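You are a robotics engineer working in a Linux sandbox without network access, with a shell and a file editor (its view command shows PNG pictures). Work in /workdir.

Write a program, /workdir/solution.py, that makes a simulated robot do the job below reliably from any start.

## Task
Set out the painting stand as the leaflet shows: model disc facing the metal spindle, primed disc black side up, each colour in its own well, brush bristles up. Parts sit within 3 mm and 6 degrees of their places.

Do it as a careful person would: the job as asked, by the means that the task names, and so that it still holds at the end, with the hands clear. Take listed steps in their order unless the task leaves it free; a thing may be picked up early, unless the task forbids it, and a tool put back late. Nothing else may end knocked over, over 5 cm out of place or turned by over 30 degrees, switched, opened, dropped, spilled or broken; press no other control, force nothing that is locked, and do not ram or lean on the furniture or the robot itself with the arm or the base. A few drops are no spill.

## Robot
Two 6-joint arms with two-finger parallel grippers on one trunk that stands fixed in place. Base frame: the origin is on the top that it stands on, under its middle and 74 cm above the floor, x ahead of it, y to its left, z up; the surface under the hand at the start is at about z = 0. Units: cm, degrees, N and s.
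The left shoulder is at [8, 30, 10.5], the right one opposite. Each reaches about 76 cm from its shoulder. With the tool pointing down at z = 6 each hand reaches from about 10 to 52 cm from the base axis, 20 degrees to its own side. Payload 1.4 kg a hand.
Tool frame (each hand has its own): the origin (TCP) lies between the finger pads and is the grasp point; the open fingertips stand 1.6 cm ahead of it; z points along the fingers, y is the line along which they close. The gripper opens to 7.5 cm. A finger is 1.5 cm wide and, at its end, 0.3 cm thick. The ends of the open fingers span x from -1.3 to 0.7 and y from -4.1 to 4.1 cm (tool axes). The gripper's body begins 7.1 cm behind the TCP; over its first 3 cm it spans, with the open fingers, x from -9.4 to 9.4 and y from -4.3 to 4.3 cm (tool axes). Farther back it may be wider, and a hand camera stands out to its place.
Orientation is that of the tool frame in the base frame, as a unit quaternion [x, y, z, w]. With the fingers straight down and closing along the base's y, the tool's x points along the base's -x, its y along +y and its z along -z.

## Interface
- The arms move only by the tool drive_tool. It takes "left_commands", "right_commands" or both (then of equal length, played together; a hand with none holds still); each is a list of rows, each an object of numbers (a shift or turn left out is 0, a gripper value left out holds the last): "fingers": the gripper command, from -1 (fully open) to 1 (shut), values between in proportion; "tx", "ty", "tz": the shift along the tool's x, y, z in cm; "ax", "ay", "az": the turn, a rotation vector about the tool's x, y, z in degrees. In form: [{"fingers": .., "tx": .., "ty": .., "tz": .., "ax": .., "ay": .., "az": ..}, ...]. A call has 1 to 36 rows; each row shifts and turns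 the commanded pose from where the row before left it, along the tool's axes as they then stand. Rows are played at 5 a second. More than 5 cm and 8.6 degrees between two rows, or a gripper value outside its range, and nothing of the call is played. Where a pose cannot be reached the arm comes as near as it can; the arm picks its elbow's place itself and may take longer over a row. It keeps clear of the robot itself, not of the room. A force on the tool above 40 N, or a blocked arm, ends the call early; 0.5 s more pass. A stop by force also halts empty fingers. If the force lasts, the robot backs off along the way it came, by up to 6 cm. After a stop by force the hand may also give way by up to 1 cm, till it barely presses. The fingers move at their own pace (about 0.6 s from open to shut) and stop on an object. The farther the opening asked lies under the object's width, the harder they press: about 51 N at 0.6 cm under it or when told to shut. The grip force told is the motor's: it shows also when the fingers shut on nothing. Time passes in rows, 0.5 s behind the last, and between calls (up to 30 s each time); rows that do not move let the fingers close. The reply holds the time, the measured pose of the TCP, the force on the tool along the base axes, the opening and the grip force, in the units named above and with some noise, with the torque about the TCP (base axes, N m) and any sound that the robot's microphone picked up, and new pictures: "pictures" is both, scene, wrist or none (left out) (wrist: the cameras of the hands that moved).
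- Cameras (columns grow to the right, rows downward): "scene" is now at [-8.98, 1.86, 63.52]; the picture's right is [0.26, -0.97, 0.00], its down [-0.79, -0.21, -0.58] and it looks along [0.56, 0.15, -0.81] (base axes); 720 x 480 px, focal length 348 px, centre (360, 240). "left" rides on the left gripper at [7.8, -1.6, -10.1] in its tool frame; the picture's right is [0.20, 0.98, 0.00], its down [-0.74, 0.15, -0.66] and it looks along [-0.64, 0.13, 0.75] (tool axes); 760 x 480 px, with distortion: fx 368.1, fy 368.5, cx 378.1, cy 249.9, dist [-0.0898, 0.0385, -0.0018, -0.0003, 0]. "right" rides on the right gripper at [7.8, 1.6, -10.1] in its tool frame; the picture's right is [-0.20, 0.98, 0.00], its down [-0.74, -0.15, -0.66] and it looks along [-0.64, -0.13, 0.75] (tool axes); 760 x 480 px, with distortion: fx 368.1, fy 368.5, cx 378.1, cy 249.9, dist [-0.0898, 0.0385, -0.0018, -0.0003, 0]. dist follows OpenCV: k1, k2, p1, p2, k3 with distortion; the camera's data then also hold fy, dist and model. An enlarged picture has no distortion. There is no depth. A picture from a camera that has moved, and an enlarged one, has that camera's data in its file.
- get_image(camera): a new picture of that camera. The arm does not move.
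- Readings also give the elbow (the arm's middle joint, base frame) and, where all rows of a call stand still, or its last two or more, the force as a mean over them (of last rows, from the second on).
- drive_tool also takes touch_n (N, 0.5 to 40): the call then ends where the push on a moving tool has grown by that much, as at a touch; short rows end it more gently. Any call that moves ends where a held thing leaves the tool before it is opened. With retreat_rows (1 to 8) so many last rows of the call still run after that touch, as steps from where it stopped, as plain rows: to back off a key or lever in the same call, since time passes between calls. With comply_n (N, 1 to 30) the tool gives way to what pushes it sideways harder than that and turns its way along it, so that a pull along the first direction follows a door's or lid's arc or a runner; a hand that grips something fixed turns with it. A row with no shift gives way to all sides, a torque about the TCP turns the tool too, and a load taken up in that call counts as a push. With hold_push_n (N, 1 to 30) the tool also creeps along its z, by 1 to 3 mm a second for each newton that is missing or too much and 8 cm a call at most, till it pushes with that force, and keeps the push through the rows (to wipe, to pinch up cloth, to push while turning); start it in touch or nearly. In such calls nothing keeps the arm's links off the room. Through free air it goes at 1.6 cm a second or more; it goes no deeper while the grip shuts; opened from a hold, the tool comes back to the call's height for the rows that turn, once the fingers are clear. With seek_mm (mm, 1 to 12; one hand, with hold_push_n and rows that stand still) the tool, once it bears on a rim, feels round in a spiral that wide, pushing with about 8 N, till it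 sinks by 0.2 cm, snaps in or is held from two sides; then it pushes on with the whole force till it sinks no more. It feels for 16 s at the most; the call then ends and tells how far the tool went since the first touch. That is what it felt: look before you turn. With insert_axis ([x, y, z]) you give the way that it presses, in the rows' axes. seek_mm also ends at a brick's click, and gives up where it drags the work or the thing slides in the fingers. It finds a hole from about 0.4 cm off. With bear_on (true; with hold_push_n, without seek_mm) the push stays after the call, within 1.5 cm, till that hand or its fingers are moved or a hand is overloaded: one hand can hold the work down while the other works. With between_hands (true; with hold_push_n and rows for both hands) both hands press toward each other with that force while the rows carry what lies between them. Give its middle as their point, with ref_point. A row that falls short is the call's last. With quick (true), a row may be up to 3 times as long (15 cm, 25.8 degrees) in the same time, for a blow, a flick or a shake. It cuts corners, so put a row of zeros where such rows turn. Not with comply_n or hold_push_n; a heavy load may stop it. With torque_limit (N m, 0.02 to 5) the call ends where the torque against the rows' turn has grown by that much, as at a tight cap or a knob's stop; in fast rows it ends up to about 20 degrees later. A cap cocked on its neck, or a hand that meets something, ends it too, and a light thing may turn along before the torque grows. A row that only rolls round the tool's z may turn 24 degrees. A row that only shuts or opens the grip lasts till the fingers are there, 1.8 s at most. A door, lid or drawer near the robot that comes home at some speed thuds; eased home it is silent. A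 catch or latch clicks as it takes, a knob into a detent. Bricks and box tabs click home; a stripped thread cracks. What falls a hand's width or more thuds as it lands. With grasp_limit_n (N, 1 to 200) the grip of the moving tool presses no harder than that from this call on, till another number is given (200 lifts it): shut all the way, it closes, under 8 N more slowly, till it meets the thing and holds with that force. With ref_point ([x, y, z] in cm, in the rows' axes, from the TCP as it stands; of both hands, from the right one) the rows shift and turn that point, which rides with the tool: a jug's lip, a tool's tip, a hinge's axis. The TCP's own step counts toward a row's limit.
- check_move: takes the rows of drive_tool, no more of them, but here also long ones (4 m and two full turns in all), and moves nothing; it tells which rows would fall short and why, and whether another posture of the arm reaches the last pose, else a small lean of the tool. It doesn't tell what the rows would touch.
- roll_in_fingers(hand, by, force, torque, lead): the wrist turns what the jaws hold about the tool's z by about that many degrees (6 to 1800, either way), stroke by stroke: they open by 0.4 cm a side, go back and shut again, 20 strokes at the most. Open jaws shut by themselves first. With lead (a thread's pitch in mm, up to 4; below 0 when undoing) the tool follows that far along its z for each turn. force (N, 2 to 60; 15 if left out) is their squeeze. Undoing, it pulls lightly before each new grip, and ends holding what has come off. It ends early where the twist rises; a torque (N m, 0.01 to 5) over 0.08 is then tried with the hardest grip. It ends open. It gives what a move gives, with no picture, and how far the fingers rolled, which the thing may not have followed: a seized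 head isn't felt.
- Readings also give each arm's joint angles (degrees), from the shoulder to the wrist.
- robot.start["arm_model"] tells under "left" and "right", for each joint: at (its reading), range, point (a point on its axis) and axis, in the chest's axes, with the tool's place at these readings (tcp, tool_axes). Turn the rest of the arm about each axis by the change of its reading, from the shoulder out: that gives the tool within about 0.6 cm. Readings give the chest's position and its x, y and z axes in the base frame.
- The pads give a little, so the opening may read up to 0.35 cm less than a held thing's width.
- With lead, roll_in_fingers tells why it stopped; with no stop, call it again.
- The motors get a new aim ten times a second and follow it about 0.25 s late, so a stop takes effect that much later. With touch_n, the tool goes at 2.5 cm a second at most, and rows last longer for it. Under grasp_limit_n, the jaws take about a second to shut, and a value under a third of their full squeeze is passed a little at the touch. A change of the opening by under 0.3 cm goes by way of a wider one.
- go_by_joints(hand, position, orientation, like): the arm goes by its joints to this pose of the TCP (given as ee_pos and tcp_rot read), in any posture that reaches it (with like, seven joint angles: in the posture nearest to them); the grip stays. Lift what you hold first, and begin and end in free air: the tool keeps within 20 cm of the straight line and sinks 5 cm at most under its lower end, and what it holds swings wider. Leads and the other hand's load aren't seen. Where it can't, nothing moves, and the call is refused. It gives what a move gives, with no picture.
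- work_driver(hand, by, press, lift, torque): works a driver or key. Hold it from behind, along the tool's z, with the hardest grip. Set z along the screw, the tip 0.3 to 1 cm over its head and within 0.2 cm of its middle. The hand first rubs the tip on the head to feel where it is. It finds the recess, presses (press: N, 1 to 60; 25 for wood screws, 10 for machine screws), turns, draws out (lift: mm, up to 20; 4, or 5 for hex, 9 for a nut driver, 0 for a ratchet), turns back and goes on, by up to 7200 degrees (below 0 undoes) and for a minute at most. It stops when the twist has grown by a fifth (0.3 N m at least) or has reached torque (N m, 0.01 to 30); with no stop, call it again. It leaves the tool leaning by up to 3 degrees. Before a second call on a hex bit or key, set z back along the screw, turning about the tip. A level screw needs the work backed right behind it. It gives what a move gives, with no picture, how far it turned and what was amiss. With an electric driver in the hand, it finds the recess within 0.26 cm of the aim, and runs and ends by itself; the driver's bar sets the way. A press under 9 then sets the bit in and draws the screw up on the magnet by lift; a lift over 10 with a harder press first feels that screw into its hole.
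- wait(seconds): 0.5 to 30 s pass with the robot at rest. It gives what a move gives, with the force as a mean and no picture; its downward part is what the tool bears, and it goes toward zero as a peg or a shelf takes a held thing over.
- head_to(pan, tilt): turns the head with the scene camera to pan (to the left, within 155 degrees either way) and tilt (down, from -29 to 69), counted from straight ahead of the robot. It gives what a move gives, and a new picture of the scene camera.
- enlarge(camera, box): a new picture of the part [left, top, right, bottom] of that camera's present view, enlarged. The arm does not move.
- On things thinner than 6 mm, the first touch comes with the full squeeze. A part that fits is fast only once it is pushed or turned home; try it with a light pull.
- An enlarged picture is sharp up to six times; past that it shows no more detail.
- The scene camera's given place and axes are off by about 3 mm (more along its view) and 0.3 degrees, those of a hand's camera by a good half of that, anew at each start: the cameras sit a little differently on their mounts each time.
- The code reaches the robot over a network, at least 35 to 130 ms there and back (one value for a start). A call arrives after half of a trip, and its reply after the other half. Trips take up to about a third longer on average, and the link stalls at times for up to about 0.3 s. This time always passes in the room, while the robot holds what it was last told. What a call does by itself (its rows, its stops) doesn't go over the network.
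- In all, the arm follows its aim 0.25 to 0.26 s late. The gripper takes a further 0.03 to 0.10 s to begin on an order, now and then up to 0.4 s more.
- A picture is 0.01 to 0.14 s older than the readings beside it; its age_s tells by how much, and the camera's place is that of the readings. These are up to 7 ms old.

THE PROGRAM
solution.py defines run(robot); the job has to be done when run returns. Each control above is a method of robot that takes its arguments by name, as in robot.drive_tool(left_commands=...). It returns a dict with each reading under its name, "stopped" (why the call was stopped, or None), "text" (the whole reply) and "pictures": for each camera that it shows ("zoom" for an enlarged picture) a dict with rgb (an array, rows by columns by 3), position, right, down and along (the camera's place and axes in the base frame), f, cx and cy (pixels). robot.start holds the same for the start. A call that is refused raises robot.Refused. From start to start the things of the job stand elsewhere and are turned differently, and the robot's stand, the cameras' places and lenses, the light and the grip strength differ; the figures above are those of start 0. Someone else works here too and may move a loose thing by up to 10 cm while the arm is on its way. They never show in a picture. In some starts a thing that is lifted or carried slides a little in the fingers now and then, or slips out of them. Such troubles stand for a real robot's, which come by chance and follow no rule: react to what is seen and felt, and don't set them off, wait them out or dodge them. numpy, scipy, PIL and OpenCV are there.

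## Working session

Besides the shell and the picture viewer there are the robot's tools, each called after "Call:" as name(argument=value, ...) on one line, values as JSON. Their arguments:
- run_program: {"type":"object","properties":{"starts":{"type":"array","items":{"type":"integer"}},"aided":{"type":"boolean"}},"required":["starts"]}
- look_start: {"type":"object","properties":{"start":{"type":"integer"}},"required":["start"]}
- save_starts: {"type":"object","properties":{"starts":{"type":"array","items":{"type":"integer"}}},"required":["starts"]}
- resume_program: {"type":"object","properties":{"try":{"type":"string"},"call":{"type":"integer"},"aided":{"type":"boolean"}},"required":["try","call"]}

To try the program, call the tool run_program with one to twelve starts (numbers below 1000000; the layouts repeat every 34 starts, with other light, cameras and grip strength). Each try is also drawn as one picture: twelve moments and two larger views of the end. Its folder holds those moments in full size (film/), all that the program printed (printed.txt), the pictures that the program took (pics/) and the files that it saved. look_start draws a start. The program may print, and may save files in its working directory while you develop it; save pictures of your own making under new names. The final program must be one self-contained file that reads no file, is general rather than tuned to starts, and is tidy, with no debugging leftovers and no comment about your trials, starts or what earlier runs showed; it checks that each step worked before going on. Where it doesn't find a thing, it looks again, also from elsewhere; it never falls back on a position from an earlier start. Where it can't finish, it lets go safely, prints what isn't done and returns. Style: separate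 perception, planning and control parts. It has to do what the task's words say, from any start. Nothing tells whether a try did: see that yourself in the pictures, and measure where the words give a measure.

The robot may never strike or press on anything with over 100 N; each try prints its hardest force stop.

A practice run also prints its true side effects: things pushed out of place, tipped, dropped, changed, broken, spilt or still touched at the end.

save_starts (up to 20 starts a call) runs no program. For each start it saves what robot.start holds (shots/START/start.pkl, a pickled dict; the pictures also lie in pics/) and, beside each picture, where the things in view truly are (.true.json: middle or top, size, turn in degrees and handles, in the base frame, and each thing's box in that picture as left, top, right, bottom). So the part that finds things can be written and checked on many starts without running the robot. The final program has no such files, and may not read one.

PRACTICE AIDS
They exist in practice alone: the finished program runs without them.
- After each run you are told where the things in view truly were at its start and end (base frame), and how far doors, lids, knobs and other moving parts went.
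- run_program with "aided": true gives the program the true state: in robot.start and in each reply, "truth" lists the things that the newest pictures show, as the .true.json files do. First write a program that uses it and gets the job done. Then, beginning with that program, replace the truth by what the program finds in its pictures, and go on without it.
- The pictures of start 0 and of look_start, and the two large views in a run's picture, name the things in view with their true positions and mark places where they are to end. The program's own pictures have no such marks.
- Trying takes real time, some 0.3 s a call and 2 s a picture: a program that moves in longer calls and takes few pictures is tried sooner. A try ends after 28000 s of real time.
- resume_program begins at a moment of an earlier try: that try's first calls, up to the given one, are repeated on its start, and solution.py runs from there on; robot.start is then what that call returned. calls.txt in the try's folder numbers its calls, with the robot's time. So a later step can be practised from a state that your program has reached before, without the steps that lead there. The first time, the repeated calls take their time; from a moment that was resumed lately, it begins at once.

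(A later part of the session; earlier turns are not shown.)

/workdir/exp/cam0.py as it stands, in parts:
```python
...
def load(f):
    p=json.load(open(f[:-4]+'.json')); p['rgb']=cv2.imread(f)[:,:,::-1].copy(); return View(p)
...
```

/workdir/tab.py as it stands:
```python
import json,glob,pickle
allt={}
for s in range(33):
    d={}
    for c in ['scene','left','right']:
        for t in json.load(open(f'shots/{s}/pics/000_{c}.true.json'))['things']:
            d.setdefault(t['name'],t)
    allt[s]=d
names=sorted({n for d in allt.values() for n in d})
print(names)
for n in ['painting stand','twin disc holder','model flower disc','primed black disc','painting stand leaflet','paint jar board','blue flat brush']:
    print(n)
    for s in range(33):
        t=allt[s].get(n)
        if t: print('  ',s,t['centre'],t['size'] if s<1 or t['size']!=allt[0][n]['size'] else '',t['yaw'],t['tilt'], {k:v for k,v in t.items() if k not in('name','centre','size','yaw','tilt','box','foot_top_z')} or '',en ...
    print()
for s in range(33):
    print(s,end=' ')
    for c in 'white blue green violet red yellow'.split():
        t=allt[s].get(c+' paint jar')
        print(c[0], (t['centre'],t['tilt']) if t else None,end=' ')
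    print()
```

```bash
cd /workdir && python3 tab.py | head -80; cat mont.py; cat exp/e2.py | head -120; ls shots/0 shots/0/pics; cat shots/0/pics/*scene.true.json | head -c 2500
```

```text
['blue flat brush', 'blue paint jar', 'brush box', 'green paint jar', 'model flower disc', 'paint jar board', 'painting stand', 'painting stand leaflet', 'primed black disc', 'red paint jar', 'red tub', 'twin disc holder', 'violet paint jar', 'white paint jar', 'yellow paint jar']
painting stand
   0 [32.0, 15.7, 4.9] [32.0, 19.6, 9.7] -90.0 0 ;   1 [31.8, 16.9, 4.9]  -90.0 0 ;   2 [31.7, 15.9, 4.9]  -86.0 0 ;   3 [27.5, -1.7, 4.9]  -179.0 0 ;   4 [31.9, 20.8, 4.9]  -83.0 0 ;   5 [32.8, 16.2, 4.9]  -94.0 0 ;   6 [28.2, 28.2, 4.9]  -178.0 0 ;   7 [32.3, 14.0, 4.9]  -90.0 0 ;   8 [32.3, 14.0, 4.9]  -90.0 0 ;   9 [32.0, 12.6, 4.9]  -87.0 0 ;   10 [32.6, 14.3, 4.9]  -89.0 0 ;   11 [25.5, 19.4, 4.9]  -89.0 0 ;   12 [26.0, 9.8, 4.9]  -83.0 0 ;   13 [32.5, 26.7, 4.9]  -93.0 0 ;   14 [26.7, -5.1, 4.9]  -116.0 0 ;   15 [27.3, 9.0, 4.9]  -90.0 0 ;   16 [27.3, 15.9, 4.9]  177.0 0 ;   17 [32.1, 15.7, 4.9]  -90.0 0 ;   18 [25.6, 13.4, 4.9]  -85.0 0 ;   19 [24.2, -14.0, 4.9]  -88.0 0 ;   20 [22.3, -16.0, 4.9]  -90.0 0 ;   21 [32.3, -16.0, 4.9]  -90.0 0 ;   22 [32.1, 25.2, 4.9]  -82.0 0 ;   23 [32.3, -16.0, 4.9]  -90.0 0 ;   24 [24.8, 15.6, 4.9]  89.0 0 ;   25 [27.1, -17.3, 4.9]  91.0 0 ;   26 [32.1, 23.0, 4.9]  -90.0 0 ;   27 [32.3, 24.0, 4.9]  -90.0 0 ;   28 [32.7, 25.8, 4.9]  -91.0 0 ;   29 [32.3, 14.0, 4.9]  -90.0 0 ;   30 [32.6, 17.4, 4.9]  -91.0 0 ;   31 [32.3, 19.0, 4.9]  -90.0 0 ;   32 [27.3, -12.1, 4.9]  179.0 0 ;
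twin disc holder
   0 [31.1, 41.6, 1.6] [13.0, 14.0, 3.2] -85.0 0 ;   1 [32.0, 43.7, 1.6]  -88.0 0 ;   2 [30.4, 43.9, 1.6]  -92.0 0 ;   3 [31.1, 21.6, 1.6]  -98.0 0 ;   4 [31.1, 46.4, 1.6]  -91.0 0 ;   5 [30.7, 43.7, 1.6]  -96.0 0 ;   6 [30.6, 48.5, 1.6]  -86.0 0 ;   7 [30.6, 39.6, 1.6]  -93.0 0 ;   8 [30.2, 43.5, 1.6]  -86.0 0 ;   9 [30.8, 40.9, 1.6]  -85.0 0 ;   10 [30.6, 38.7, 1.6]  -88.0 0 ;   11 [31.7, 45.8, 1.6]  -111.0 0 ;   12 [26.5, 38.0, 1.6]  -98.0 0 ;   13 [31.7, 53.0, 1.6]  -92.0 0 ;   14 [30.5, 23.5, 1.6]  -93.0 0 ;   15 [26.6, 38.6, 1.6]  -86.0 0 ;   16 [30.1, 38.7, 1.6]  -95.0 0 ;   17 [31.1, 42.2, 1.6]  -72.0 0 ;   18 [30.7, 44.0, 1.6]  -84.0 0 ;   19 [30.9, 13.2, 1.6]  -85.0 0 ;   20 [20.6, 9.6, 1.6]  -94.0 0 ;   21 [30.6, 9.9, 1.6]  -85.0 0 ;   22 [30.5, 51.7, 1.6]  -93.0 0 ;   23 [30.8, 10.2, 1.6]  -95.0 0 ;   24 [30.4, 43.4, 1.6]  -84.0 0 ;   25 [30.3, 13.5, 1.6]  -101.0 0 ;   26 [31.7, 52.8, 1.6]  -94.0 0 ;   27 [31.5, 53.0, 1.6]  -95.0 0 ;   28 [31.8, 51.5, 1.6]  -90.0 0 ;   29 [31.9, 41.3, 1.6]  -92.0 0 ;   30 [31.2, 44.0, 1.6]  -80.0 0 ;   31 [32.0, 47.3, 1.6]  -72.0 0 ;   32 [30.4, 13.3, 1.6]  -93.0 0 ;
model flower disc
   0 [34.9, 41.9, 7.0] [12.0, 12.0, 0.1] -85.0 87 ;   1 [35.7, 43.9, 7.0]  -88.0 87 ;   2 [34.2, 43.7, 7.0]  -92.0 87 ;   3 [34.8, 21.1, 7.0]  -98.0 87 ;   4 [34.8, 46.3, 7.0]  -91.0 87 ;   5 [34.5, 43.3, 7.0]  -96.0 87 ;   6 [34.3, 48.8, 7.0]  -86.0 87 ;   7 [34.3, 39.4, 7.0]  -93.0 87 ;   8 [33.9, 43.7, 7.0]  -86.0 87 ;   9 [34.5, 41.2, 7.0]  -85.0 87 ;   10 [34.4, 38.8, 7.0]  -88.0 87 ;   11 [35.2, 44.5, 7.0]  -111.0 87 ;   12 [30.2, 37.4, 7.0]  -98.0 87 ;   13 [35.5, 52.8, 7.0]  -92.0 87 ;   14 [34.2, 23.3, 7.0]  -93.0 87 ;   15 [30.4, 38.9, 7.0]  -86.0 87 ;   16 [33.8, 38.4, 7.0]  -95.0 87 ;   17 [34.7, 43.3, 7.0]  -72.0 87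 ;   18 [34.4, 44.5, 7.0]  -84.0 87 ;   19 [34.6, 13.6, 7.0]  -85.0 87 ;   20 [24.3, 9.4, 7.0]  -94.0 87 ;   21 [34.3, 10.2, 7.0]  -85.0 87 ;   22 [34.2, 51.5, 7.0]  -93.0 87 ;   23 [34.5, 9.9, 7.0]  -95.0 87 ;   24 [34.1, 43.8, 7.0]  -84.0 87 ;   25 [33.9, 12.8, 7.0]  -101.0 87 ;   26 [35.4, 52.6, 7.0]  -94.0 87 ;   27 [35.3, 52.6, 7.0]  -95.0 87 ;   28 [35.5, 51.5, 7.0]  -90.0 87 ;   29 [35.6, 41.1, 7.0]  -92.0 87 ;   30 [34.9, 44.7, 7.0]  -80.0 87 ;   31 [35.5, 48.5, 7.0]  -72.0 87 ;   32 [34.2, 13.1, 7.0]  -93.0 87 ;
primed black disc
   0 [27.9, 41.3, 7.0] [12.0, 12.0, 0.1] -85.0 87 ;   1 [28.7, 43.6, 7.0]  -88.0 87 ;   3 [27.9, 22.1, 7.0]  -98.0 87 ;   4 [27.8, 46.4, 7.0]  -91.0 87 ;   6 [27.4, 48.3, 7.0]  -86.0 87 ;   7 [27.3, 39.8, 7.0]  -93.0 87 ;   8 [26.9, 43.3, 7.0]  -86.0 87 ;   9 [27.6, 40.6, 7.0]  -85.0 87 ;   10 [27.4, 38.6, 7.0]  -88.0 87 ;   12 [23.3, 38.4, 7.0]  -98.0 87 ;   13 [28.5, 53.1, 7.0]  -92.0 87 ;   14 [27.2, 23.7, 7.0]  -93.0 87 ;   15 [23.4, 38.4, 7.0]  -86.0 87 ;   16 [26.9, 39.0, 7.0]  -95.0 87 ;   17 [28.1, 41.2, 7.0]  -72.0 87 ;   18 [27.5, 43.7, 7.0]  -84.0 87 ;   19 [27.7, 13.0, 7.0]  -85.0 87 ;   20 [17.3, 9.9, 7.0]  -94.0 87 ;   21 [27.4, 9.6, 7.0]  -85.0 87 ;   22 [27.2, 51.9, 7.0]  -93.0 87 ;   23 [27.5, 10.5, 7.0]  -95.0 87 ;   24 [27.2, 43.1, 7.0]  -84.0 87 ;   25 [27.1, 14.1, 7.0]  -101.0 87 ;   26 [28.4, 53.0, 7.0]  -94.0 87 ;   27 [28.3, 53.2, 7.0]  -95.0 87 ;   28 [28.6, 51.5, 7.0]  -90.0 87 ;   29 [28.6, 41.4, 7.0]  -92.0 87 ;   30 [28.0, 43.5, 7.0]  -80.0 87 ;   31 [28.9, 46.3, 7.0]  -72.0 87 ;   32 [27.2, 13.4, 7.0]  -93.0 87 ;
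painting stand leaflet
   0 [58.8, 27.5, 13.3] [42.0, 19.3, 26.5] -95.0 0 ;   1 [61.1, 26.0, 13.3]  -87.0 0 ;   2 [59.5, 26.4, 13.3]  -95.0 0 ;   3 [61.6, 0.1, 13.3]  -86.0 0 ;   4 [59.0, 25.8, 13.3]  -93.0 0 ;   5 [61.3, 9.9, 13.3]  -89.0 0 ;   6 [61.5, 29.1, 13.3]  -86.0 0 ;   7 [59.8, 15.0, 13.3]  -95.0 0 ;   8 [60.9, 12.2, 13.3]  -90.0 0 ;   9 [58.7, 12.8, 13.3]  -97.0 0 ;   10 [57.3, 21.4, 13.3]  -82.0 0 ;   11 [58.6, 20.2, 13.3]  -87.0 0 ;   12 [51.2, 16.2, 13.3]  -92.0 0 ;   13 [61.8, 31.6, 13.3]  -94.0 0 ;   14 [57.7, 5.0, 13.3]  -81.0 0 ;   15 [51.0, 16.5, 13.3]  -88.0 0 ;   16 [57.7, 14.7, 13.3]  -89.0 0 ;   17 [57.6, 19.2, 13.3]  -82.0 0 ;   18 [57.5, 21.3, 13.3]  -96.0 0 ;   20 [47.5, -8.8, 13.3]  -96.0 0 ;   21 [59.5, -6.2, 13.3]  -86.0 0 ;   22 [59.9, 21.4, 13.3]  -88.0 0 ;   23 [58.0, -9.7, 13.3]  -103.0 0 ;   24 [60.1, 23.9, 13.3]  -84.0 0 ;   25 [57.0, -3.8, 13.3]  -73.0 0 ;   26 [57.7, 31.8, 13.3]  -87.0 0 ;   27 [57.7, 23.8, 13.3]  -93.0 0 ;   28 [60.1, 20.0, 13.3]  -94.0 0 ;   29 [60.0, 17.0, 13.3]  -95.0 0 ;   30 [58.6, 24.1, 13.3]  -100.0 0 ;   31 [61.3, 17.5, 13.3]  -87.0 0 ;
paint jar board
   0 [32.7, -15.3, 1.8] [21.0, 21.0, 3.5] -92.0 0 ;   1 [32.3, -17.4, 1.8]  -87.0 0 ;   2 [33.0, -13.7, 1.8]  -89.0 0 ;   3 [32.6, -36.5, 1.8]  -90.0 0 ;   4 [32.6, -11.5, 1.8]  -90.0 0 ;   5 [32.2, -13.8, 1.8]  -91.0 0 ;   6 [32.6, -6.5, 1.8]  -90.0 0 ;   7 [32.6, -16.5, 1.8]  -90.0 0 ;   8 [32.6, -16.5, 1.8]  -90.0 0 ;   9 [32.6, -16.5, 1.8]  -90.0 0 ;   10 [32.6, -16.5, 1.8]  -90.0 0 ;   11 [32.6, -11.5, 1.8]  -90.0 0 ;   12 [27.6, -21.5, 1.8]  -90.0 0 ;   13 [32.5, -5.8, 1.8]  -90.0 0 ;   14 [32.6, -36.5, 1.8]  -90.0 0 ;   15 [27.6, -21.5, 1.8]  -90.0 0 ;   16 [32.6, -16.5, 1.8]  -90.0 0 ;   17 [32.6, -16.5, 1.8]  -90.0 0 ;   18 [32.6, -16.5, 1.8]  -90.0 0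 ;   19 [32.6, -46.5, 1.8]  -90.0 0 ;   20 [22.6, -46.5, 1.8]  -90.0 0 ;   21 [32.6, -46.5, 1.8]  -90.0 0 ;   22 [32.6, -6.5, 1.8]  -90.0 0 ;   23 [32.6, -46.5, 1.8]  -90.0 0 ;   24 [31.2, -15.0, 1.8]  -90.0 0 ;   25 [32.6, -46.5, 1.8]  -90.0 0 ;   26 [32.6, -6.5, 1.8]  -90.0 0 ;   27 [32.6, -6.5, 1.8]  -90.0 0 ;   28 [32.6, -6.5, 1.8]  -90.0 0 ;   29 [32.6, -16.5, 1.8]  -90.0 0 ;   30 [32.6, -11.5, 1.8]  -90.0 0 ;   31 [32.1, -10.4, 1.8]  -92.0 0 ;   32 [32.6, -46.5, 1.8]  -90.0 0 ;
blue flat brush
   0 [40.6, -12.0, 9.9] [1.1, 0.9, 17.5] -92.0 0 ;   1 [40.0, -13.5, 9.9]  -87.0 0 ;   2 [40.7, -10.0, 9.9]  -89.0 0 ;   3 [40.5, -32.8, 9.9]  -94.0 0 ;   4 [40.4, -7.9, 9.9]  -90.0 0 ;   5 [40.1, -10.4, 9.9]  -91.0 0 ;   6 [40.4, -2.9, 9.9]  -90.0 0 ;   7 [40.4, -12.9, 9.9]  -90.0 0 ;   8 [40.4, -12.9, 9.9]  -90.0 0 ;   9 [40.4, -12.9, 9.9]  -90.0 0 ;   10 [40.4, -12.9, 9.9]  -90.0 0 ;   11 [40.4, -7.9, 9.9]  -90.0 0 ;   12 [35.4, -17.9, 9.9]  -90.0 0 ;   13 [40.3, -2.3, 9.9]  -90.0 0 ;   14 [40.4, -32.9, 9.9]  -90.0 0 ;   15 [35.4, -17.9, 9.9]  -90.0 0 ;   16 [40.4, -12.9, 9.9]  -90.0 0 ;   17 [40.4, -12.9, 9.9]  -90.0 0 ;   18 [40.4, -12.9, 9.9]  -90.0 0 ;   19 [40.4, -42.9, 9.9]  -90.0 0 ;   20 [30.4, -42.9, 9.9]  -90.0 0 ;   21 [40.4, -42.9, 9.9]  -90.0 0 ;   22 [40.4, -2.9, 9.9]  -90.0 0 ;   23 [40.4, -42.9, 9.9]  -90.0 0 ;   24 [39.1, -11.5, 9.9]  -90.0 0 ;   25 [40.4, -42.9, 9.9]  -90.0 0 ;   26 [40.4, -2.9, 9.9]  -90.0 0 ;   27 [40.4, -2.9, 9.9]  -90.0 0 ;   28 [40.4, -2.9, 9.9]  -90.0 0 ;   29 [40.4, -12.9, 9.9]  -90.0 0 ;   30 [40.4, -7.9, 9.9]  -90.0 0 ;   31 [40.0, -7.1, 9.9]  -92.0 0 ;   32 [40.4, -42.9, 9.9]  -90.0 0 ;
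0 w ([11.5, -5.1, 2.3], 0) b ([12.9, -12.9, 2.3], 0) g ([14.0, 19.3, 2.3], 0) v ([25.6, -27.2, 2.8], 19) r ([41.6, -21.5, 3.2], 0) y ([37.9, -27.8, 2.8], 18) 
1 w ([40.0, -32.8, 2.0], 90) b ([26.9, -34.4, 2.3], 0) g ([54.6, -11.9, 2.3], 0) v ([35.5, -8.2, 3.2], 0) r ([25.1, -16.8, 3.2], 0) y ([41.9, -20.6, 3.2], 0) 
2 w ([15.6, -23.0, 2.3], 0) b ([45.8, -32.2, 2.3], 0) g ([14.4, -3.0, 2.3], 0) v ([16.5, -13.9, 2.3], 0) r ([57.6, -13.1, 2.3], 0) y ([22.9, -29.5, 2.3], 0) 
3 w ([44.9, -38.4, 2.7], 18) b ([58.7, -31.8, 2.3], 0) g ([42.2, -45.0, 3.2], 0) v ([15.3, -45.8, 2.3], 0) r ([35.4, -21.8, 2.0], 89) y ([35.9, -45.9, 3.2], 0) 
4 w ([11.2, 3.1, 2.3], 0) b ([14.2, -3.9, 2.3], 0) g ([26.4, -9.3, 3.2], 0) v ([38.5, -19.6, 3.2], 0) r ([17.2, -26.3, 2.3], 0) y ([59.2, -4.5, 2.3], 0) 
5 w ([54.2, -17.5, 2.3], 0) b ([29.7, -15.8, 3.2], 0) g ([15.2, -10.0, 2.3], 0) v ([36.3, -28.9, 2.0], 89) r ([37.2, -5.6, 3.2], 0) y ([28.6, -30.7, 2.3], 0) 
6 w ([56.9, -7.8, 2.3], 0) b ([43.1, -27.8, 2.3], 0) g ([13.0, -4.4, 2.3], 0) v ([20.3, -16.1, 2.7], 17) r ([35.1, 2.0, 3.2], 0) y ([28.9, 2.5, 3.2], 0) 
7 w ([17.5, -9.7, 2.3], 0) b ([42.1, -6.9, 3.2], 0) g ([12.6, 5.9, 2.3], 0) v ([14.0, -21.0, 2.3], 0) r ([40.4, -31.5, 2.0], 89) y ([32.2, -14.6, 3.2], 0) 
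8 w ([15.0, -5.3, 2.3], 0) b ([15.9, -23.0, 2.3], 0) g ([54.2, -20.6, 2.3], 0) v ([39.0, -22.8, 3.2], 0) r ([14.9, -15.8, 2.3], 0) y ([32.8, -12.9, 3.2], 0) 
9 w ([10.1, -10.3, 2.3], 0) b ([39.8, -34.1, 2.3], 0) g ([32.7, -19.7, 3.2], 0) v ([45.1, -18.9, 2.7], 16) r ([15.9, 7.7, 2.3], 0) y ([16.3, -0.8, 2.3], 0) 
10 w ([16.8, -26.3, 2.3], 0) b ([31.8, -11.8, 3.2], 0) g ([18.6, 4.7, 2.3], 0) v ([37.2, -20.8, 3.2], 0) r ([11.2, -9.6, 2.3], 0) y ([59.0, -15.7, 2.3], 0) 
11 w ([14.9, -3.2, 2.3], 0) b ([6.8, -14.8, 2.3], 0) g ([21.5, -26.5, 2.3], 0) v ([39.3, -12.4, 3.2], 0) r ([17.3, -14.9, 2.3], 0) y ([31.3, -17.0, 3.2], 0) 
12 w ([34.9, -26.2, 3.2], 0) b ([42.5, -38.7, 2.3], 0) g ([53.3, -15.4, 2.3], 0) v ([34.8, -13.1, 3.2], 0) r ([20.9, -38.0, 2.3], 0) y ([6.4, -12.8, 2.3], 0) 
13 w ([38.8, 6.9, 2.0], 90) b ([50.0, -7.2, 2.3], 0) g ([23.2, 0.8, 3.2], 0) v ([10.7, 8.5, 2.3], 0) r ([4.5, -10.3, 2.3], 0) y ([39.6, -21.2, 2.0], 90) 
14 w ([54.6, -36.0, 2.3], 0) b ([43.5, -55.6, 2.3], 0) g ([31.4, -52.0, 2.3], 0) v ([16.9, -47.6, 2.3], 0) r ([20.2, -31.0, 2.7], 17) y ([25.9, -41.0, 3.2], 0) 
15 w ([20.7, -22.4, 3.2], 0) b ([22.0, -36.4, 2.3], 0) g ([32.9, -28.7, 3.2], 0) v ([30.1, -39.0, 2.3], 0) r ([12.4, -8.3, 2.3], 0) y ([11.8, -20.4, 2.3], 0) 
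16 w ([52.5, -21.4, 2.3], 0) b ([25.0, -17.5, 3.2], 0) g ([9.3, -7.0, 2.3], 0) v ([41.7, -32.1, 2.0], 89) r ([29.7, -30.9, 2.3], 0) y ([15.4, -22.5, 2.3], 0) 
17 w ([32.4, -32.9, 2.3], 0) b ([24.0, -10.0, 3.2], 0) g ([28.2, -16.7, 3.2], 0) v ([50.0, -9.8, 2.3], 0) r ([18.0, 4.1, 2.3], 0) y ([15.9, -12.6, 2.3], 0) 
18 w ([17.6, -15.3, 2.0], 89) b ([39.9, -28.8, 2.8], 18) g ([40.2, -37.9, 2.3], 0) v ([12.9, -23.8, 2.3], 0) r ([40.9, -3.6, 2.3], 0) y ([40.6, -21.0, 3.2], 0) 
19 w ([50.5, -42.8, 2.3], 0) b ([27.5, -61.8, 2.3], 0) g ([32.4, -42.9, 3.2], 0) v ([37.7, -56.2, 3.2], 0) r ([17.2, -36.0, 2.3], 0) y ([18.5, -60.1, 2.3], 0) 
20 w ([15.9, -64.6, 2.3], 0) b ([47.9, -40.6, 2.3], 0) g ([-0.8, -42.8, 2.3], 0) v ([18.3, -46.5, 3.2], 0) r ([0.2, -52.1, 2.3], 0) y ([1.4, -9.7, 2.3], 0) 
21 w ([34.8, -37.0, 3.2], 0) b ([10.4, -60.4, 2.3], 0) g ([15.7, -29.1, 2.3], 0) v ([31.3, -62.9, 2.3], 0) r ([16.4, -13.4, 2.3], 0) y ([40.7, -54.0, 3.2], 0) 
22 w ([45.0, -13.0, 2.7], 17) b ([7.9, -11.0, 2.3], 0) g ([33.2, -21.9, 2.3], 0) v ([32.0, -6.3, 3.2], 0) r ([24.8, 3.3, 3.2], 0) y ([15.1, -15.1, 2.3], 0) 
23 w ([12.0, -59.8, 2.3], 0) b ([17.8, -51.0, 2.3], 0) g ([44.9, -65.0, 2.3], 0) v ([31.6, -50.3, 3.2], 0) r ([37.0, -36.8, 3.2], 0) y ([40.2, -54.3, 3.2], 0) 
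24 w ([48.8, -11.3, 2.3], 0) b ([46.8, -29.9, 2.3], 0) g ([26.9, -15.2, 3.2], 0) v ([41.4, -5.6, 3.2], 0) r ([17.1, -30.3, 2.3], 0) y ([27.2, -32.1, 2.3], 0) 
25 w ([24.3, -39.1, 3.2], 0) b ([39.4, -53.2, 3.2], 0) g ([9.7, -54.4, 2.3], 0) v ([39.4, -38.6, 3.2], 0) r ([49.2, -51.2, 2.3], 0) y ([35.9, -64.8, 2.3], 0) 
26 w ([61.9, -6.0, 2.3], 0) b ([33.8, -0.7, 3.2], 0) g ([26.6, 1.8, 3.2], 0) v ([12.3, -10.7, 2.3], 0) r ([16.4, 29.1, 2.3], 0) y ([22.4, -13.1, 3.2], 0) 
27 w ([34.2, -2.8, 3.2], 0) b ([13.0, -16.5, 2.3], 0) g ([14.9, 14.9, 2.3], 0) v ([13.5, -7.4, 2.3], 0) r ([16.0, 2.3, 2.3], 0) y ([47.6, -25.9, 2.3], 0) 
28 w ([37.0, -8.0, 3.2], 0) b ([11.3, 6.9, 2.3], 0) g ([31.7, -21.5, 2.3], 0) v ([17.7, -20.1, 2.3], 0) r ([16.1, 28.5, 2.3], 0) y ([39.0, -15.5, 3.2], 0) 
29 w ([51.5, -27.4, 2.3], 0) b ([25.7, -31.1, 2.3], 0) g ([57.3, -11.7, 2.3], 0) v ([34.7, -20.2, 3.2], 0) r ([17.0, -15.8, 2.3], 0) y ([13.4, -0.6, 2.3], 0) 
30 w ([41.0, -14.9, 3.2], 0) b ([39.7, -24.0, 2.7], 16) g ([11.1, 0.6, 2.3], 0) v ([15.3, -22.1, 2.3], 0) r ([15.8, 27.7, 2.3], 0) y ([53.1, -10.1, 2.3], 0) 
31 w ([10.8, 8.0, 2.3], 0) b ([25.6, -26.4, 2.3], 0) g ([12.7, -3.3, 2.3], 0) v ([35.8, -5.0, 3.2], 0) r ([35.3, -10.5, 3.2], 0) y ([17.6, 18.3, 2.3], 0) 
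32 w ([32.9, -49.8, 3.2], 0) b ([41.3, -61.9, 2.0], 90) g ([22.8, -36.3, 3.2], 0) v ([40.8, -36.1, 3.2], 0) r ([31.0, -56.7, 3.2], 0) y ([14.8, -53.7, 2.3], 0) 
import sys,cv2,numpy as np
def mont(files,out,cols=2,scale=1.0):
    ims=[cv2.imread(f) if isinstance(f,str) else f for f in files]
    h=max(i.shape[0] for i in ims); w=max(i.shape[1] for i in ims)
    o=[]
    for f,i in zip(files,ims):
        c=np.zeros((h,w,3),np.uint8); c[:i.shape[0],:i.shape[1]]=i
        if isinstance(f,str): cv2.putText(c,f.split('/')[-1],(5,h-8),0,0.6,(0,0,255),2)
        o.append(c)
    while len(o)%cols: o.append(np.zeros((h,w,3),np.uint8))
    m=np.vstack([np.hstack(o[i:i+cols]) for i in range(0,len(o),cols)])
    if scale!=1: m=cv2.resize(m,None,fx=scale,fy=scale,interpolation=cv2.INTER_AREA)
    cv2.imwrite(out,m)
if __name__=='__main__':
    mont(sys.argv[4:],sys.argv[1],int(sys.argv[2]),float(sys.argv[3]))

def proj(p,P):
    d=np.array(P)-p['position']; z=d@p['along']; return np.array([d@p['right']/z*p['f']+p['cx'],d@p['down']/z*p['f']+p['cy']])
def run(robot):
    log=[]; sc=robot.start['pictures']['scene']
    def zoom(P,w,cam='scene',p=sc):
        u=proj(p,P); return robot.enlarge(camera=cam,box=[int(v) for v in (max(u[0]-w,0),max(u[1]-w/1.5,0),min(u[0]+w,720),min(u[1]+w/1.5,480))])
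    arms={h:Arm(robot,h,log) for h in SIDE}
    for h in SIDE:
        a=arms[h]; park=np.radians([25*SIDE[h],-10,90,60,0,0])
        q=park.copy(); q[0]=a.q[0]; a.go(q,'up'); a.go(park,'park')
    C=np.array([30,-8,33.])
    log.append(dict(tag='bg',r=zoom(C,200)))
    log.append(dict(tag='stand',r=zoom([27.5,-1.7,2],135)))
    for P in ([34.8,21.1,7],[27.9,22.1,7],[35.4,-21.8,2],[40.5,-32.8,13],[40.5,-32.8,6]): log.append(dict(tag='part',r=zoom(P,60)))
    h='left'; a=arms[h]; park=np.radians([25,-10,90,60,0,0]); mid=park.copy(); mid[0]=np.radians(-55); a.go(mid,'mid')
    for fingers in (-1,1):
      for az,tilt in ((-90,90),(-50,60),(-60,125)):
        for roll in range(-115,116,23):
            R=tool(az,tilt,roll); q=ik(h,pose(R,C-R@[-1,0,-7]))
            if q is None: continue
            r=a.go(q,'shape',fingers=fingers); log[-1]['z']=zoom(C,200)
    a.go(mid,'mid')
    for f in (1,0.9,0.5,0,-0.5,-1):
        a.note(robot.drive_tool(left_commands=[{'fingers':f}],pictures='wrist'),'fingers')
    a.go(park,'park')
    h='right'; a=arms[h]; park=np.radians([-25,-10,90,60,0,0]); mid=park.copy(); mid[0]=np.radians(55); a.go(mid,'mid')
    for az,tilt,roll,p,ts in ((60,10,0,[34,-6,13.5],[[35.3,1.2,8.8],[36,-9,2.6],[27,-6.2,2.6]]),(50,25,-80,[42,2,15],[[35.3,1.2,8.8],[31,21.5,7]]),(20,10,0,[30,-22,9],[[35.4,-21.8,2]]),(-30,10,0,[31,-43,8],[[35.9,-45.9,3.2]]),(0,45,0,[35,-32.8,12],[[40.5,-32.8,5],[40.5,-32.8,10],[40.5,-32.8,16]])):
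        q=ik(h,pose(tool(az,tilt,roll),p))
        if q is None: print('no',p); continue
        m=mid.copy(); m[0]=q[0]; a.go(m,'mid')
        r=a.go(q,'near',pictures='wrist')
        for t in ts: log.append(dict(tag='nearzoom',r=zoom(t,130,h,r['pictures'][h])))
        a.go(m,'mid')
    pickle.dump(log,open('log.pkl','wb'))
shots/0:
pics
start.pkl

shots/0/pics:
000_left.json
000_left.png
000_left.true.json
000_right.json
000_right.png
000_right.true.json
000_scene.json
000_scene.png
000_scene.true.json
{"time_s": 0.0, "things": [{"name": "painting stand", "centre": [32.0, 15.7, 4.9], "size": [32.0, 19.6, 9.7], "yaw": -90.0, "tilt": 0, "foot_top_z": [0.0, 9.7], "box": [257, 193, 424, 302]}, {"name": "model flower disc", "centre": [34.9, 41.9, 7.0], "size": [12.0, 12.0, 0.1], "yaw": -85.0, "tilt": 87, "foot_top_z": [1.0, 13.0], "box": [227, 174, 258, 208]}, {"name": "primed black disc", "centre": [27.9, 41.3, 7.0], "size": [12.0, 12.0, 0.1], "yaw": -85.0, "tilt": 87, "foot_top_z": [1.0, 13.0], "box": [226, 202, 247, 233]}, {"name": "white paint jar", "centre": [11.5, -5.1, 2.3], "size": [4.0, 4.0, 4.6], "yaw": 61.0, "tilt": 0, "foot_top_z": [0.0, 4.6], "box": [413, 344, 441, 375]}, {"name": "blue paint jar", "centre": [12.9, -12.9, 2.3], "size": [4.0, 4.0, 4.6], "yaw": -81.0, "tilt": 0, "foot_top_z": [0.0, 4.6], "box": [459, 348, 489, 379]}, {"name": "green paint jar", "centre": [14.0, 19.3, 2.3], "size": [4.0, 4.0, 4.6], "yaw": -57.0, "tilt": 0, "foot_top_z": [0.0, 4.6], "box": [286, 298, 310, 327]}, {"name": "violet paint jar", "centre": [25.6, -27.2, 2.8], "size": [4.0, 4.0, 4.6], "yaw": -17.0, "tilt": 19, "foot_top_z": [-0.2, 5.7], "box": [539, 301, 575, 328]}, {"name": "red paint jar", "centre": [41.6, -21.5, 3.2], "size": [4.0, 4.0, 4.6], "yaw": 92.0, "tilt": 0,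 "foot_top_z": [0.9, 5.5], "box": [512, 226, 539, 253]}, {"name": "yellow paint jar", "centre": [37.9, -27.8, 2.8], "size": [4.0, 4.0, 4.6], "yaw": 107.0, "tilt": 18, "foot_top_z": [-0.2, 5.7], "box": [540, 248, 573, 274]}, {"name": "blue flat brush", "centre": [40.6, -12.0, 9.9], "size": [1.1, 0.9, 17.5], "yaw": -92.0, "tilt": 0, "foot_top_z": [1.1, 18.6], "box": [477, 182, 507, 235]}, {"name": "twin disc holder", "centre": [31.1, 41.6, 1.6], "size": [13.0, 14.0, 3.2], "yaw": -85.0, "tilt": 0, "foot_top_z": [0.0, 3.2], "box": [228, 196, 270, 254]}, {"name": "painting stand leaflet", "centre": [58.8, 27.5, 13.3], "size": [42.0, 19.3, 26.5], "yaw": -95.0, "tilt": 0, "foot_top_z": [0.0, 26.5], "box": [241, 39, 428, 202]}, {"name": "paint jar board", "centre": [32.7, -15.3, 1.8], "size": [21.0, 21.0, 3.5], "yaw": -92.0, "tilt": 0, "foot_top_z": [0.0, 3.5], "box": [430, 224, 543, 336]}]}
```

View /workdir/start0/pics/000_scene.png

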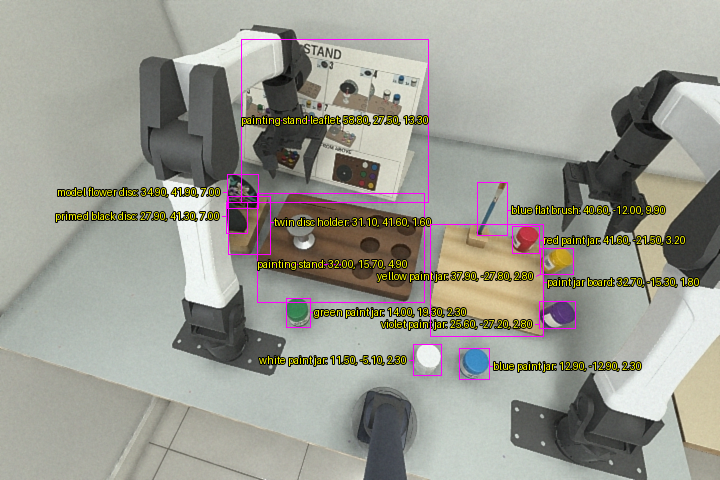

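```bash
cd /workdir && cat exp/kin0.py; python3 - <<'E'
import pickle,numpy as np
for s in range(33):
    d=pickle.load(open(f'shots/{s}/start.pkl','rb'))
    p=d['pictures']['scene']
    print(s,d['left_joint angles'],d['right_joint angles'],d['head pan, tilt'],np.round(p['position'],1),round(p['f']),d['left_ee_pos'],d['right_ee_pos'])
print({k:(v if k!='rgb' else v.shape) for k,v in d['pictures']['left'].items()})
print({k:(v if k!='rgb' else v.shape) for k,v in d['pictures']['scene'].items()})
print(d['arm_model']['left'])
E
```

```text
import numpy as np, pickle, time
from scipy.spatial.transform import Rotation as Rot
UP,FORE,FOFF,L4,L5,TOFF=26.4,25.224,np.radians(13.76),7.41,16.62,4.4
SIDE={'left':1,'right':-1}
LO=np.radians([-145,-88,2,-88,-88,-118]); HI=np.radians([145,118,175,88,88,118])
def rx(a): c,s=np.cos(a),np.sin(a); return np.array([[1,0,0],[0,c,-s],[0,s,c]])
def ry(a): c,s=np.cos(a),np.sin(a); return np.array([[c,0,s],[0,1,0],[-s,0,c]])
def rz(a): c,s=np.cos(a),np.sin(a); return np.array([[c,-s,0],[s,c,0],[0,0,1]])
def pose(R,p): T=np.eye(4); T[:3,:3]=R; T[:3,3]=p; return T
def fk(hand,q):
    R=rz(q[0]); p=np.array([6,30*SIDE[hand],10.5])+R@[2,0,0]
    p=p+R@ry(q[1])@[0,0,UP]+R@ry(q[1]+q[2]-FOFF)@[0,0,FORE]
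    R=R@ry(q[1]+q[2]+q[3]); p=p+R@[0,0,L4]
    R=R@rx(q[4])@rz(q[5]); return pose(R,p+R@[TOFF,0,L5])
def ik(hand,T):
    R=T[:3,:3]; W=T[:3,3]-R@[TOFF,0,L5]-[6,30*SIDE[hand],10.5]
    q0=np.arctan2(W[1],W[0]); M=rz(-q0)@R
    phi=np.arctan2(M[0,2],M[2,2])%(2*np.pi); q4=-np.arcsin(M[1,2]); q5=np.arctan2(M[1,0],M[1,1])
    r=np.hypot(W[0],W[1])-2-L4*np.sin(phi); z=W[2]-L4*np.cos(phi)
    c=(r*r+z*z-UP**2-FORE**2)/(2*UP*FORE)
    if abs(c)>1: return None
    e=np.arccos(c); q1=np.arctan2(r,z)-np.arctan2(FORE*np.sin(e),UP+FORE*np.cos(e))
    q=np.array([q0,q1,e+FOFF,phi-q1-e-FOFF,q4,q5])
    return q if (q>LO).all() and (q<HI).all() else None
def read(r,h): return pose(Rot.from_quat(r[h+'_tcp_rot']).as_matrix(),r[h+'_ee_pos'])
def rows_between(Ts):
    out=[]
    for a,b in zip(Ts,Ts[1:]):
        d=np.linalg.inv(a)@b; v=np.degrees(Rot.from_matrix(d[:3,:3]).as_rotvec())
        out.append(dict(zip(['tx','ty','tz','ax','ay','az'],map(float,[*d[:3,3],*v]))))
    return out
def jpath(hand,qa,qb,step=3.0,turn=6):
    n=1
    while True:
        Ts=[fk(hand,qa+(qb-qa)*t) for t in np.linspace(0,1,n+1)]
        rows=rows_between(Ts)
        if all(np.linalg.norm([r['tx'],r['ty'],r['tz']])<step and np.linalg.norm([r['ax'],r['ay'],r['az']])<turn for r in rows): return rows
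        n+=1
def tool(az,tilt,roll=0):
    return rz(np.radians(az))@ry(np.radians(180-tilt))@rz(np.radians(roll))
class Arm:
    def __init__(s,robot,hand,log):
        s.robot,s.hand,s.log=robot,hand,log; s.q=ik(hand,read(robot.start,hand))
    def go(s,q,tag='',fingers=None,**kw):
        rows=jpath(s.hand,s.q,q)
        if fingers is not None: rows[0]['fingers']=fingers
        for i in range(0,len(rows),36):
            r=s.robot.drive_tool(**{s.hand+'_commands':rows[i:i+36]},**kw)
        s.q=q; s.note(r,tag); return r
    def note(s,r,tag):
        s.log.append(dict(tag=tag,hand=s.hand,qc=s.q.copy(),r={k:v for k,v in r.items()}))
0 [0.4, 25.8, 0.0, 76.6, 79.3, 89.7, 0.4] [0.4, 26.7, 0.0, 73.6, 81.8, 89.7, 0.4] [14.8, 54.5] [-9.   1.9 63.5] 348 [39.61, 29.66, 10.97] [39.76, -29.66, 11.79]
1 [0.4, 25.8, 0.0, 76.8, 79.0, 89.7, 0.4] [0.4, 26.7, 0.0, 73.8, 81.6, 89.6, 0.3] [7.0, 57.0] [-9.   0.8 63.2] 281 [39.65, 29.64, 10.88] [39.81, -29.63, 11.67]
2 [0.4, 25.9, 0.0, 76.6, 78.7, 89.7, 0.3] [0.4, 26.7, 0.0, 73.5, 82.1, 89.7, 0.5] [3.8, 57.3] [-9.   0.5 63.2] 296 [39.87, 29.59, 10.89] [39.67, -29.66, 11.84]
3 [0.4, 26.1, 0.0, 72.3, 83.9, 89.8, 0.4] [-58.5, 1.5, 0.0, 102.9, 74.8, 90.2, -58.6] [-8.3, 51.9] [-8.6 -1.1 63.9] 372 [39.38, 29.68, 12.74] [16.27, -54.1, 12.58]
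4 [0.4, 25.7, 0.0, 75.9, 79.7, 89.7, 0.4] [0.4, 26.6, 0.0, 73.0, 82.8, 89.6, 0.3] [14.7, 58.4] [-9.3  1.8 62.9] 308 [39.67, 29.65, 11.3] [39.57, -29.62, 12.15]
5 [0.4, 25.9, 0.0, 75.5, 80.0, 89.6, 0.4] [0.4, 26.6, 0.0, 72.8, 83.1, 89.7, 0.3] [10.5, 56.1] [-9.   1.3 63.3] 285 [39.73, 29.63, 11.37] [39.52, -29.65, 12.19]
6 [0.4, 25.7, 0.0, 76.2, 80.0, 89.7, 0.5] [0.4, 26.6, 0.0, 73.5, 81.8, 89.8, 0.4] [18.9, 58.9] [-9.6  2.2 63. ] 350 [39.47, 29.65, 11.22] [39.8, -29.65, 11.83]
7 [0.4, 25.8, 0.0, 76.4, 79.1, 89.8, 0.4] [0.3, 26.6, 0.0, 73.6, 82.0, 89.8, 0.5] [10.1, 54.1] [-8.8  1.3 63.6] 352 [39.78, 29.69, 11.03] [39.7, -29.71, 11.87]
8 [0.4, 25.8, 0.0, 76.8, 78.5, 89.8, 0.4] [0.4, 26.6, 0.0, 73.4, 82.0, 89.7, 0.4] [16.4, 59.7] [-9.6  1.9 62.9] 323 [39.86, 29.7, 10.83] [39.75, -29.64, 11.91]
9 [0.4, 25.8, 0.0, 76.6, 78.8, 89.7, 0.5] [0.3, 26.6, 0.0, 73.6, 81.9, 89.9, 0.6] [13.5, 60.1] [-9.5  1.6 62.8] 288 [39.79, 29.66, 10.96] [39.72, -29.72, 11.83]
10 [0.4, 25.8, 0.0, 76.4, 79.3, 89.7, 0.4] [0.3, 26.5, 0.0, 73.7, 81.7, 89.8, 0.5] [1.0, 57.8] [-9.1  0.1 63.1] 293 [39.67, 29.65, 11.05] [39.76, -29.74, 11.83]
11 [0.4, 25.8, 0.0, 76.5, 79.3, 89.8, 0.4] [0.4, 26.6, 0.0, 73.6, 81.9, 89.7, 0.4] [8.2, 54.9] [-8.8  1.  63.5] 268 [39.65, 29.65, 11.01] [39.7, -29.66, 11.84]
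12 [0.4, 25.8, 0.0, 76.8, 79.0, 89.7, 0.4] [0.4, 26.6, 0.0, 73.7, 81.5, 89.7, 0.3] [3.6, 60.2] [-9.4  0.4 62.8] 349 [39.63, 29.64, 10.91] [39.83, -29.66, 11.75]
13 [0.4, 25.8, 0.0, 76.4, 79.1, 89.7, 0.4] [0.4, 26.6, 0.0, 73.5, 81.9, 89.7, 0.4] [19.3, 56.2] [-9.3  2.3 63.3] 291 [39.75, 29.63, 10.99] [39.74, -29.66, 11.84]
14 [0.4, 26.0, 0.0, 73.3, 81.9, 89.9, 0.5] [-58.9, 1.2, 0.0, 102.4, 75.6, 90.5, -58.8] [-10.5, 57.2] [-9.1 -1.3 63.2] 359 [39.81, 29.73, 12.28] [15.99, -54.11, 12.93]
15 [0.4, 26.1, 0.0, 73.3, 82.1, 89.8, 0.4] [0.3, 25.8, 0.0, 75.4, 80.0, 89.8, 0.5] [1.6, 55.1] [-8.8  0.2 63.4] 286 [39.76, 29.69, 12.24] [39.78, -29.68, 11.46]
16 [0.4, 25.7, 0.0, 77.9, 77.4, 89.6, 0.4] [0.4, 26.5, 0.0, 73.7, 81.5, 89.7, 0.5] [10.4, 60.4] [-9.5  1.2 62.8] 341 [39.87, 29.62, 10.43] [39.85, -29.66, 11.81]
17 [0.4, 25.8, 0.0, 75.7, 79.8, 89.8, 0.4] [0.4, 26.6, 0.0, 72.9, 82.9, 89.7, 0.4] [6.8, 63.1] [-9.7  0.8 62.5] 272 [39.74, 29.66, 11.33] [39.56, -29.66, 12.17]
18 [0.4, 25.9, 0.0, 74.5, 80.8, 89.7, 0.4] [0.4, 25.9, 0.0, 76.3, 79.6, 89.7, 0.4] [11.4, 57.6] [-9.2  1.4 63.1] 339 [39.83, 29.66, 11.84] [39.61, -29.66, 11.09]
19 [0.4, 25.8, 0.0, 76.5, 78.8, 89.8, 0.4] [-62.1, 21.3, 0.0, 81.0, 77.5, 90.1, -62.0] [-19.2, 57.0] [-9.4 -2.3 63.2] 325 [39.85, 29.66, 10.95] [18.83, -62.6, 11.72]
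20 [0.4, 25.9, 0.0, 75.0, 80.7, 89.7, 0.4] [-59.0, 0.8, 0.0, 103.6, 75.1, 90.1, -58.8] [-30.5, 57.0] [-10.   -3.6  63.2] 370 [39.64, 29.64, 11.65] [15.92, -53.84, 12.58]
21 [0.4, 25.8, 0.0, 76.9, 78.6, 89.9, 0.5] [0.4, 26.7, 0.0, 73.8, 81.3, 89.8, 0.4] [-26.7, 54.1] [-9.5 -3.3 63.6] 297 [39.77, 29.7, 10.85] [39.87, -29.68, 11.64]
22 [0.4, 25.8, 0.0, 76.5, 79.2, 89.7, 0.4] [0.4, 26.6, 0.0, 73.5, 81.8, 89.8, 0.5] [19.2, 60.7] [-9.8  2.2 62.8] 290 [39.68, 29.64, 11.01] [39.8, -29.67, 11.83]
23 [0.4, 25.9, 0.0, 75.0, 80.2, 89.7, 0.4] [-62.1, 20.9, 0.0, 81.0, 77.7, 90.0, -61.9] [-24.6, 56.3] [-9.6 -2.9 63.3] 328 [39.89, 29.66, 11.59] [18.82, -62.5, 11.93]
24 [0.4, 25.8, 0.0, 76.6, 78.9, 89.7, 0.5] [0.4, 26.6, 0.0, 73.6, 81.9, 89.6, 0.4] [10.8, 60.4] [-9.5  1.2 62.8] 302 [39.75, 29.67, 10.98] [39.72, -29.62, 11.82]
25 [0.4, 25.7, 0.0, 78.6, 77.0, 89.8, 0.4] [-62.2, 21.3, 0.0, 80.9, 77.6, 90.4, -62.0] [-26.9, 47.9] [-9.  -3.6 64.4] 307 [39.74, 29.67, 10.11] [18.7, -62.68, 11.77]
26 [0.4, 25.7, 0.0, 76.5, 79.1, 89.8, 0.4] [0.4, 26.6, 0.0, 73.5, 81.9, 89.8, 0.4] [14.4, 58.6] [-9.4  1.7 63. ] 328 [39.73, 29.68, 11.05] [39.72, -29.64, 11.84]
27 [0.4, 25.9, 0.0, 75.8, 79.5, 89.8, 0.4] [0.4, 26.6, 0.0, 73.0, 83.0, 89.7, 0.4] [13.6, 54.5] [-9.   1.7 63.5] 270 [39.83, 29.66, 11.25] [39.47, -29.67, 12.1]
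28 [0.4, 25.8, 0.0, 76.5, 78.9, 89.8, 0.4] [0.4, 26.6, 0.0, 73.5, 82.1, 89.6, -0.3] [11.7, 54.5] [-8.9  1.5 63.5] 350 [39.8, 29.69, 11.01] [39.68, -29.73, 11.88]
29 [0.4, 25.8, 0.0, 76.8, 79.2, 89.8, 0.5] [0.4, 26.7, 0.0, 73.8, 81.5, 89.8, 0.4] [5.8, 52.7] [-8.6  0.8 63.8] 294 [39.53, 29.66, 10.89] [39.85, -29.69, 11.68]
30 [0.4, 25.8, 0.0, 76.5, 79.1, 89.6, 0.3] [0.4, 26.6, 0.0, 73.5, 82.0, 89.6, 0.1] [17.3, 54.4] [-9.1  2.2 63.5] 320 [39.73, 29.62, 10.99] [39.72, -29.61, 11.85]
31 [0.4, 25.8, 0.0, 76.7, 79.0, 89.7, 0.4] [0.4, 26.7, 0.0, 73.8, 81.7, 89.8, 0.4] [16.6, 64.6] [-10.1   1.7  62.3] 335 [39.68, 29.67, 10.89] [39.76, -29.68, 11.69]
32 [0.4, 25.8, 0.0, 75.7, 80.0, 89.8, 0.5] [-62.3, 21.3, 0.0, 80.3, 77.6, 90.5, -61.9] [-22.5, 58.7] [-9.7 -2.6 63. ] 353 [39.68, 29.71, 11.33] [18.73, -62.94, 12.01]
{'position': array([32.16, 28.14, 21.62]), 'right': array([-0.2042,  0.979 ,  0.002 ]), 'down': array([0.7549, 0.1561, 0.6371]), 'along': array([ 0.6233,  0.1316, -0.7708]), 'f': 368.1, 'cx': 378.1, 'cy': 249.9, 'fy': 368.5, 'dist': array([-0.0898,  0.0385, -0.0018, -0.0003,  0.    ]), 'model': 'radial', 'age_s': 0.034, 'rgb': (480, 760, 3)}
{'position': array([-9.71, -2.61, 63.01]), 'right': array([-0.3828, -0.9239,  0.    ]), 'down': array([-0.7893,  0.327 , -0.5196]), 'along': array([ 0.48  , -0.1989, -0.8544]), 'f': 353.3, 'cx': 360.0, 'cy': 240.0, 'age_s': 0.053, 'rgb': (480, 720, 3)}
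{'at': [0.38, 25.84, 0.0, 75.7, 79.99, 89.82, 0.47], 'range': [[-148.0, 173.0], [-88.0, 118.0], [0.0, 0.0], [2.0, 175.0], [-88.0, 88.0], [2.0, 178.0], [-118.0, 118.0]], 'point': [[6.0, 30.0, -4.09], [8.0, 29.98, 0.0], [8.0, 29.98, 0.0], [19.51, 29.91, 23.76], [44.71, 29.74, 24.74], [48.46, 29.72, 17.24], [44.42, 29.73, 13.81]], 'axis': [[0.0, 0.0, -1.0], [0.0067, 1.0, 0.0], [0.0, 0.0, 0.0], [0.0067, 1.0, 0.0], [0.0067, 1.0, 0.0], [0.9996, -0.0067, -0.0267], [0.0267, 0.003, 0.9996]], 'slides': [False, False, False, False, False, False, False], 'tcp': [39.67, 29.69, 0.84], 'tool_axes': [[-0.9996, -0.0016, 0.0267], [-0.0017, 1.0, -0.003], [-0.0267, -0.003, -0.9996]]}
```

```bash
cd /workdir && python3 mont.py v/m.png 3 0.9 shots/{11,13,3,20,21,25}/pics/000_scene.png
```

```text
(no output)
```

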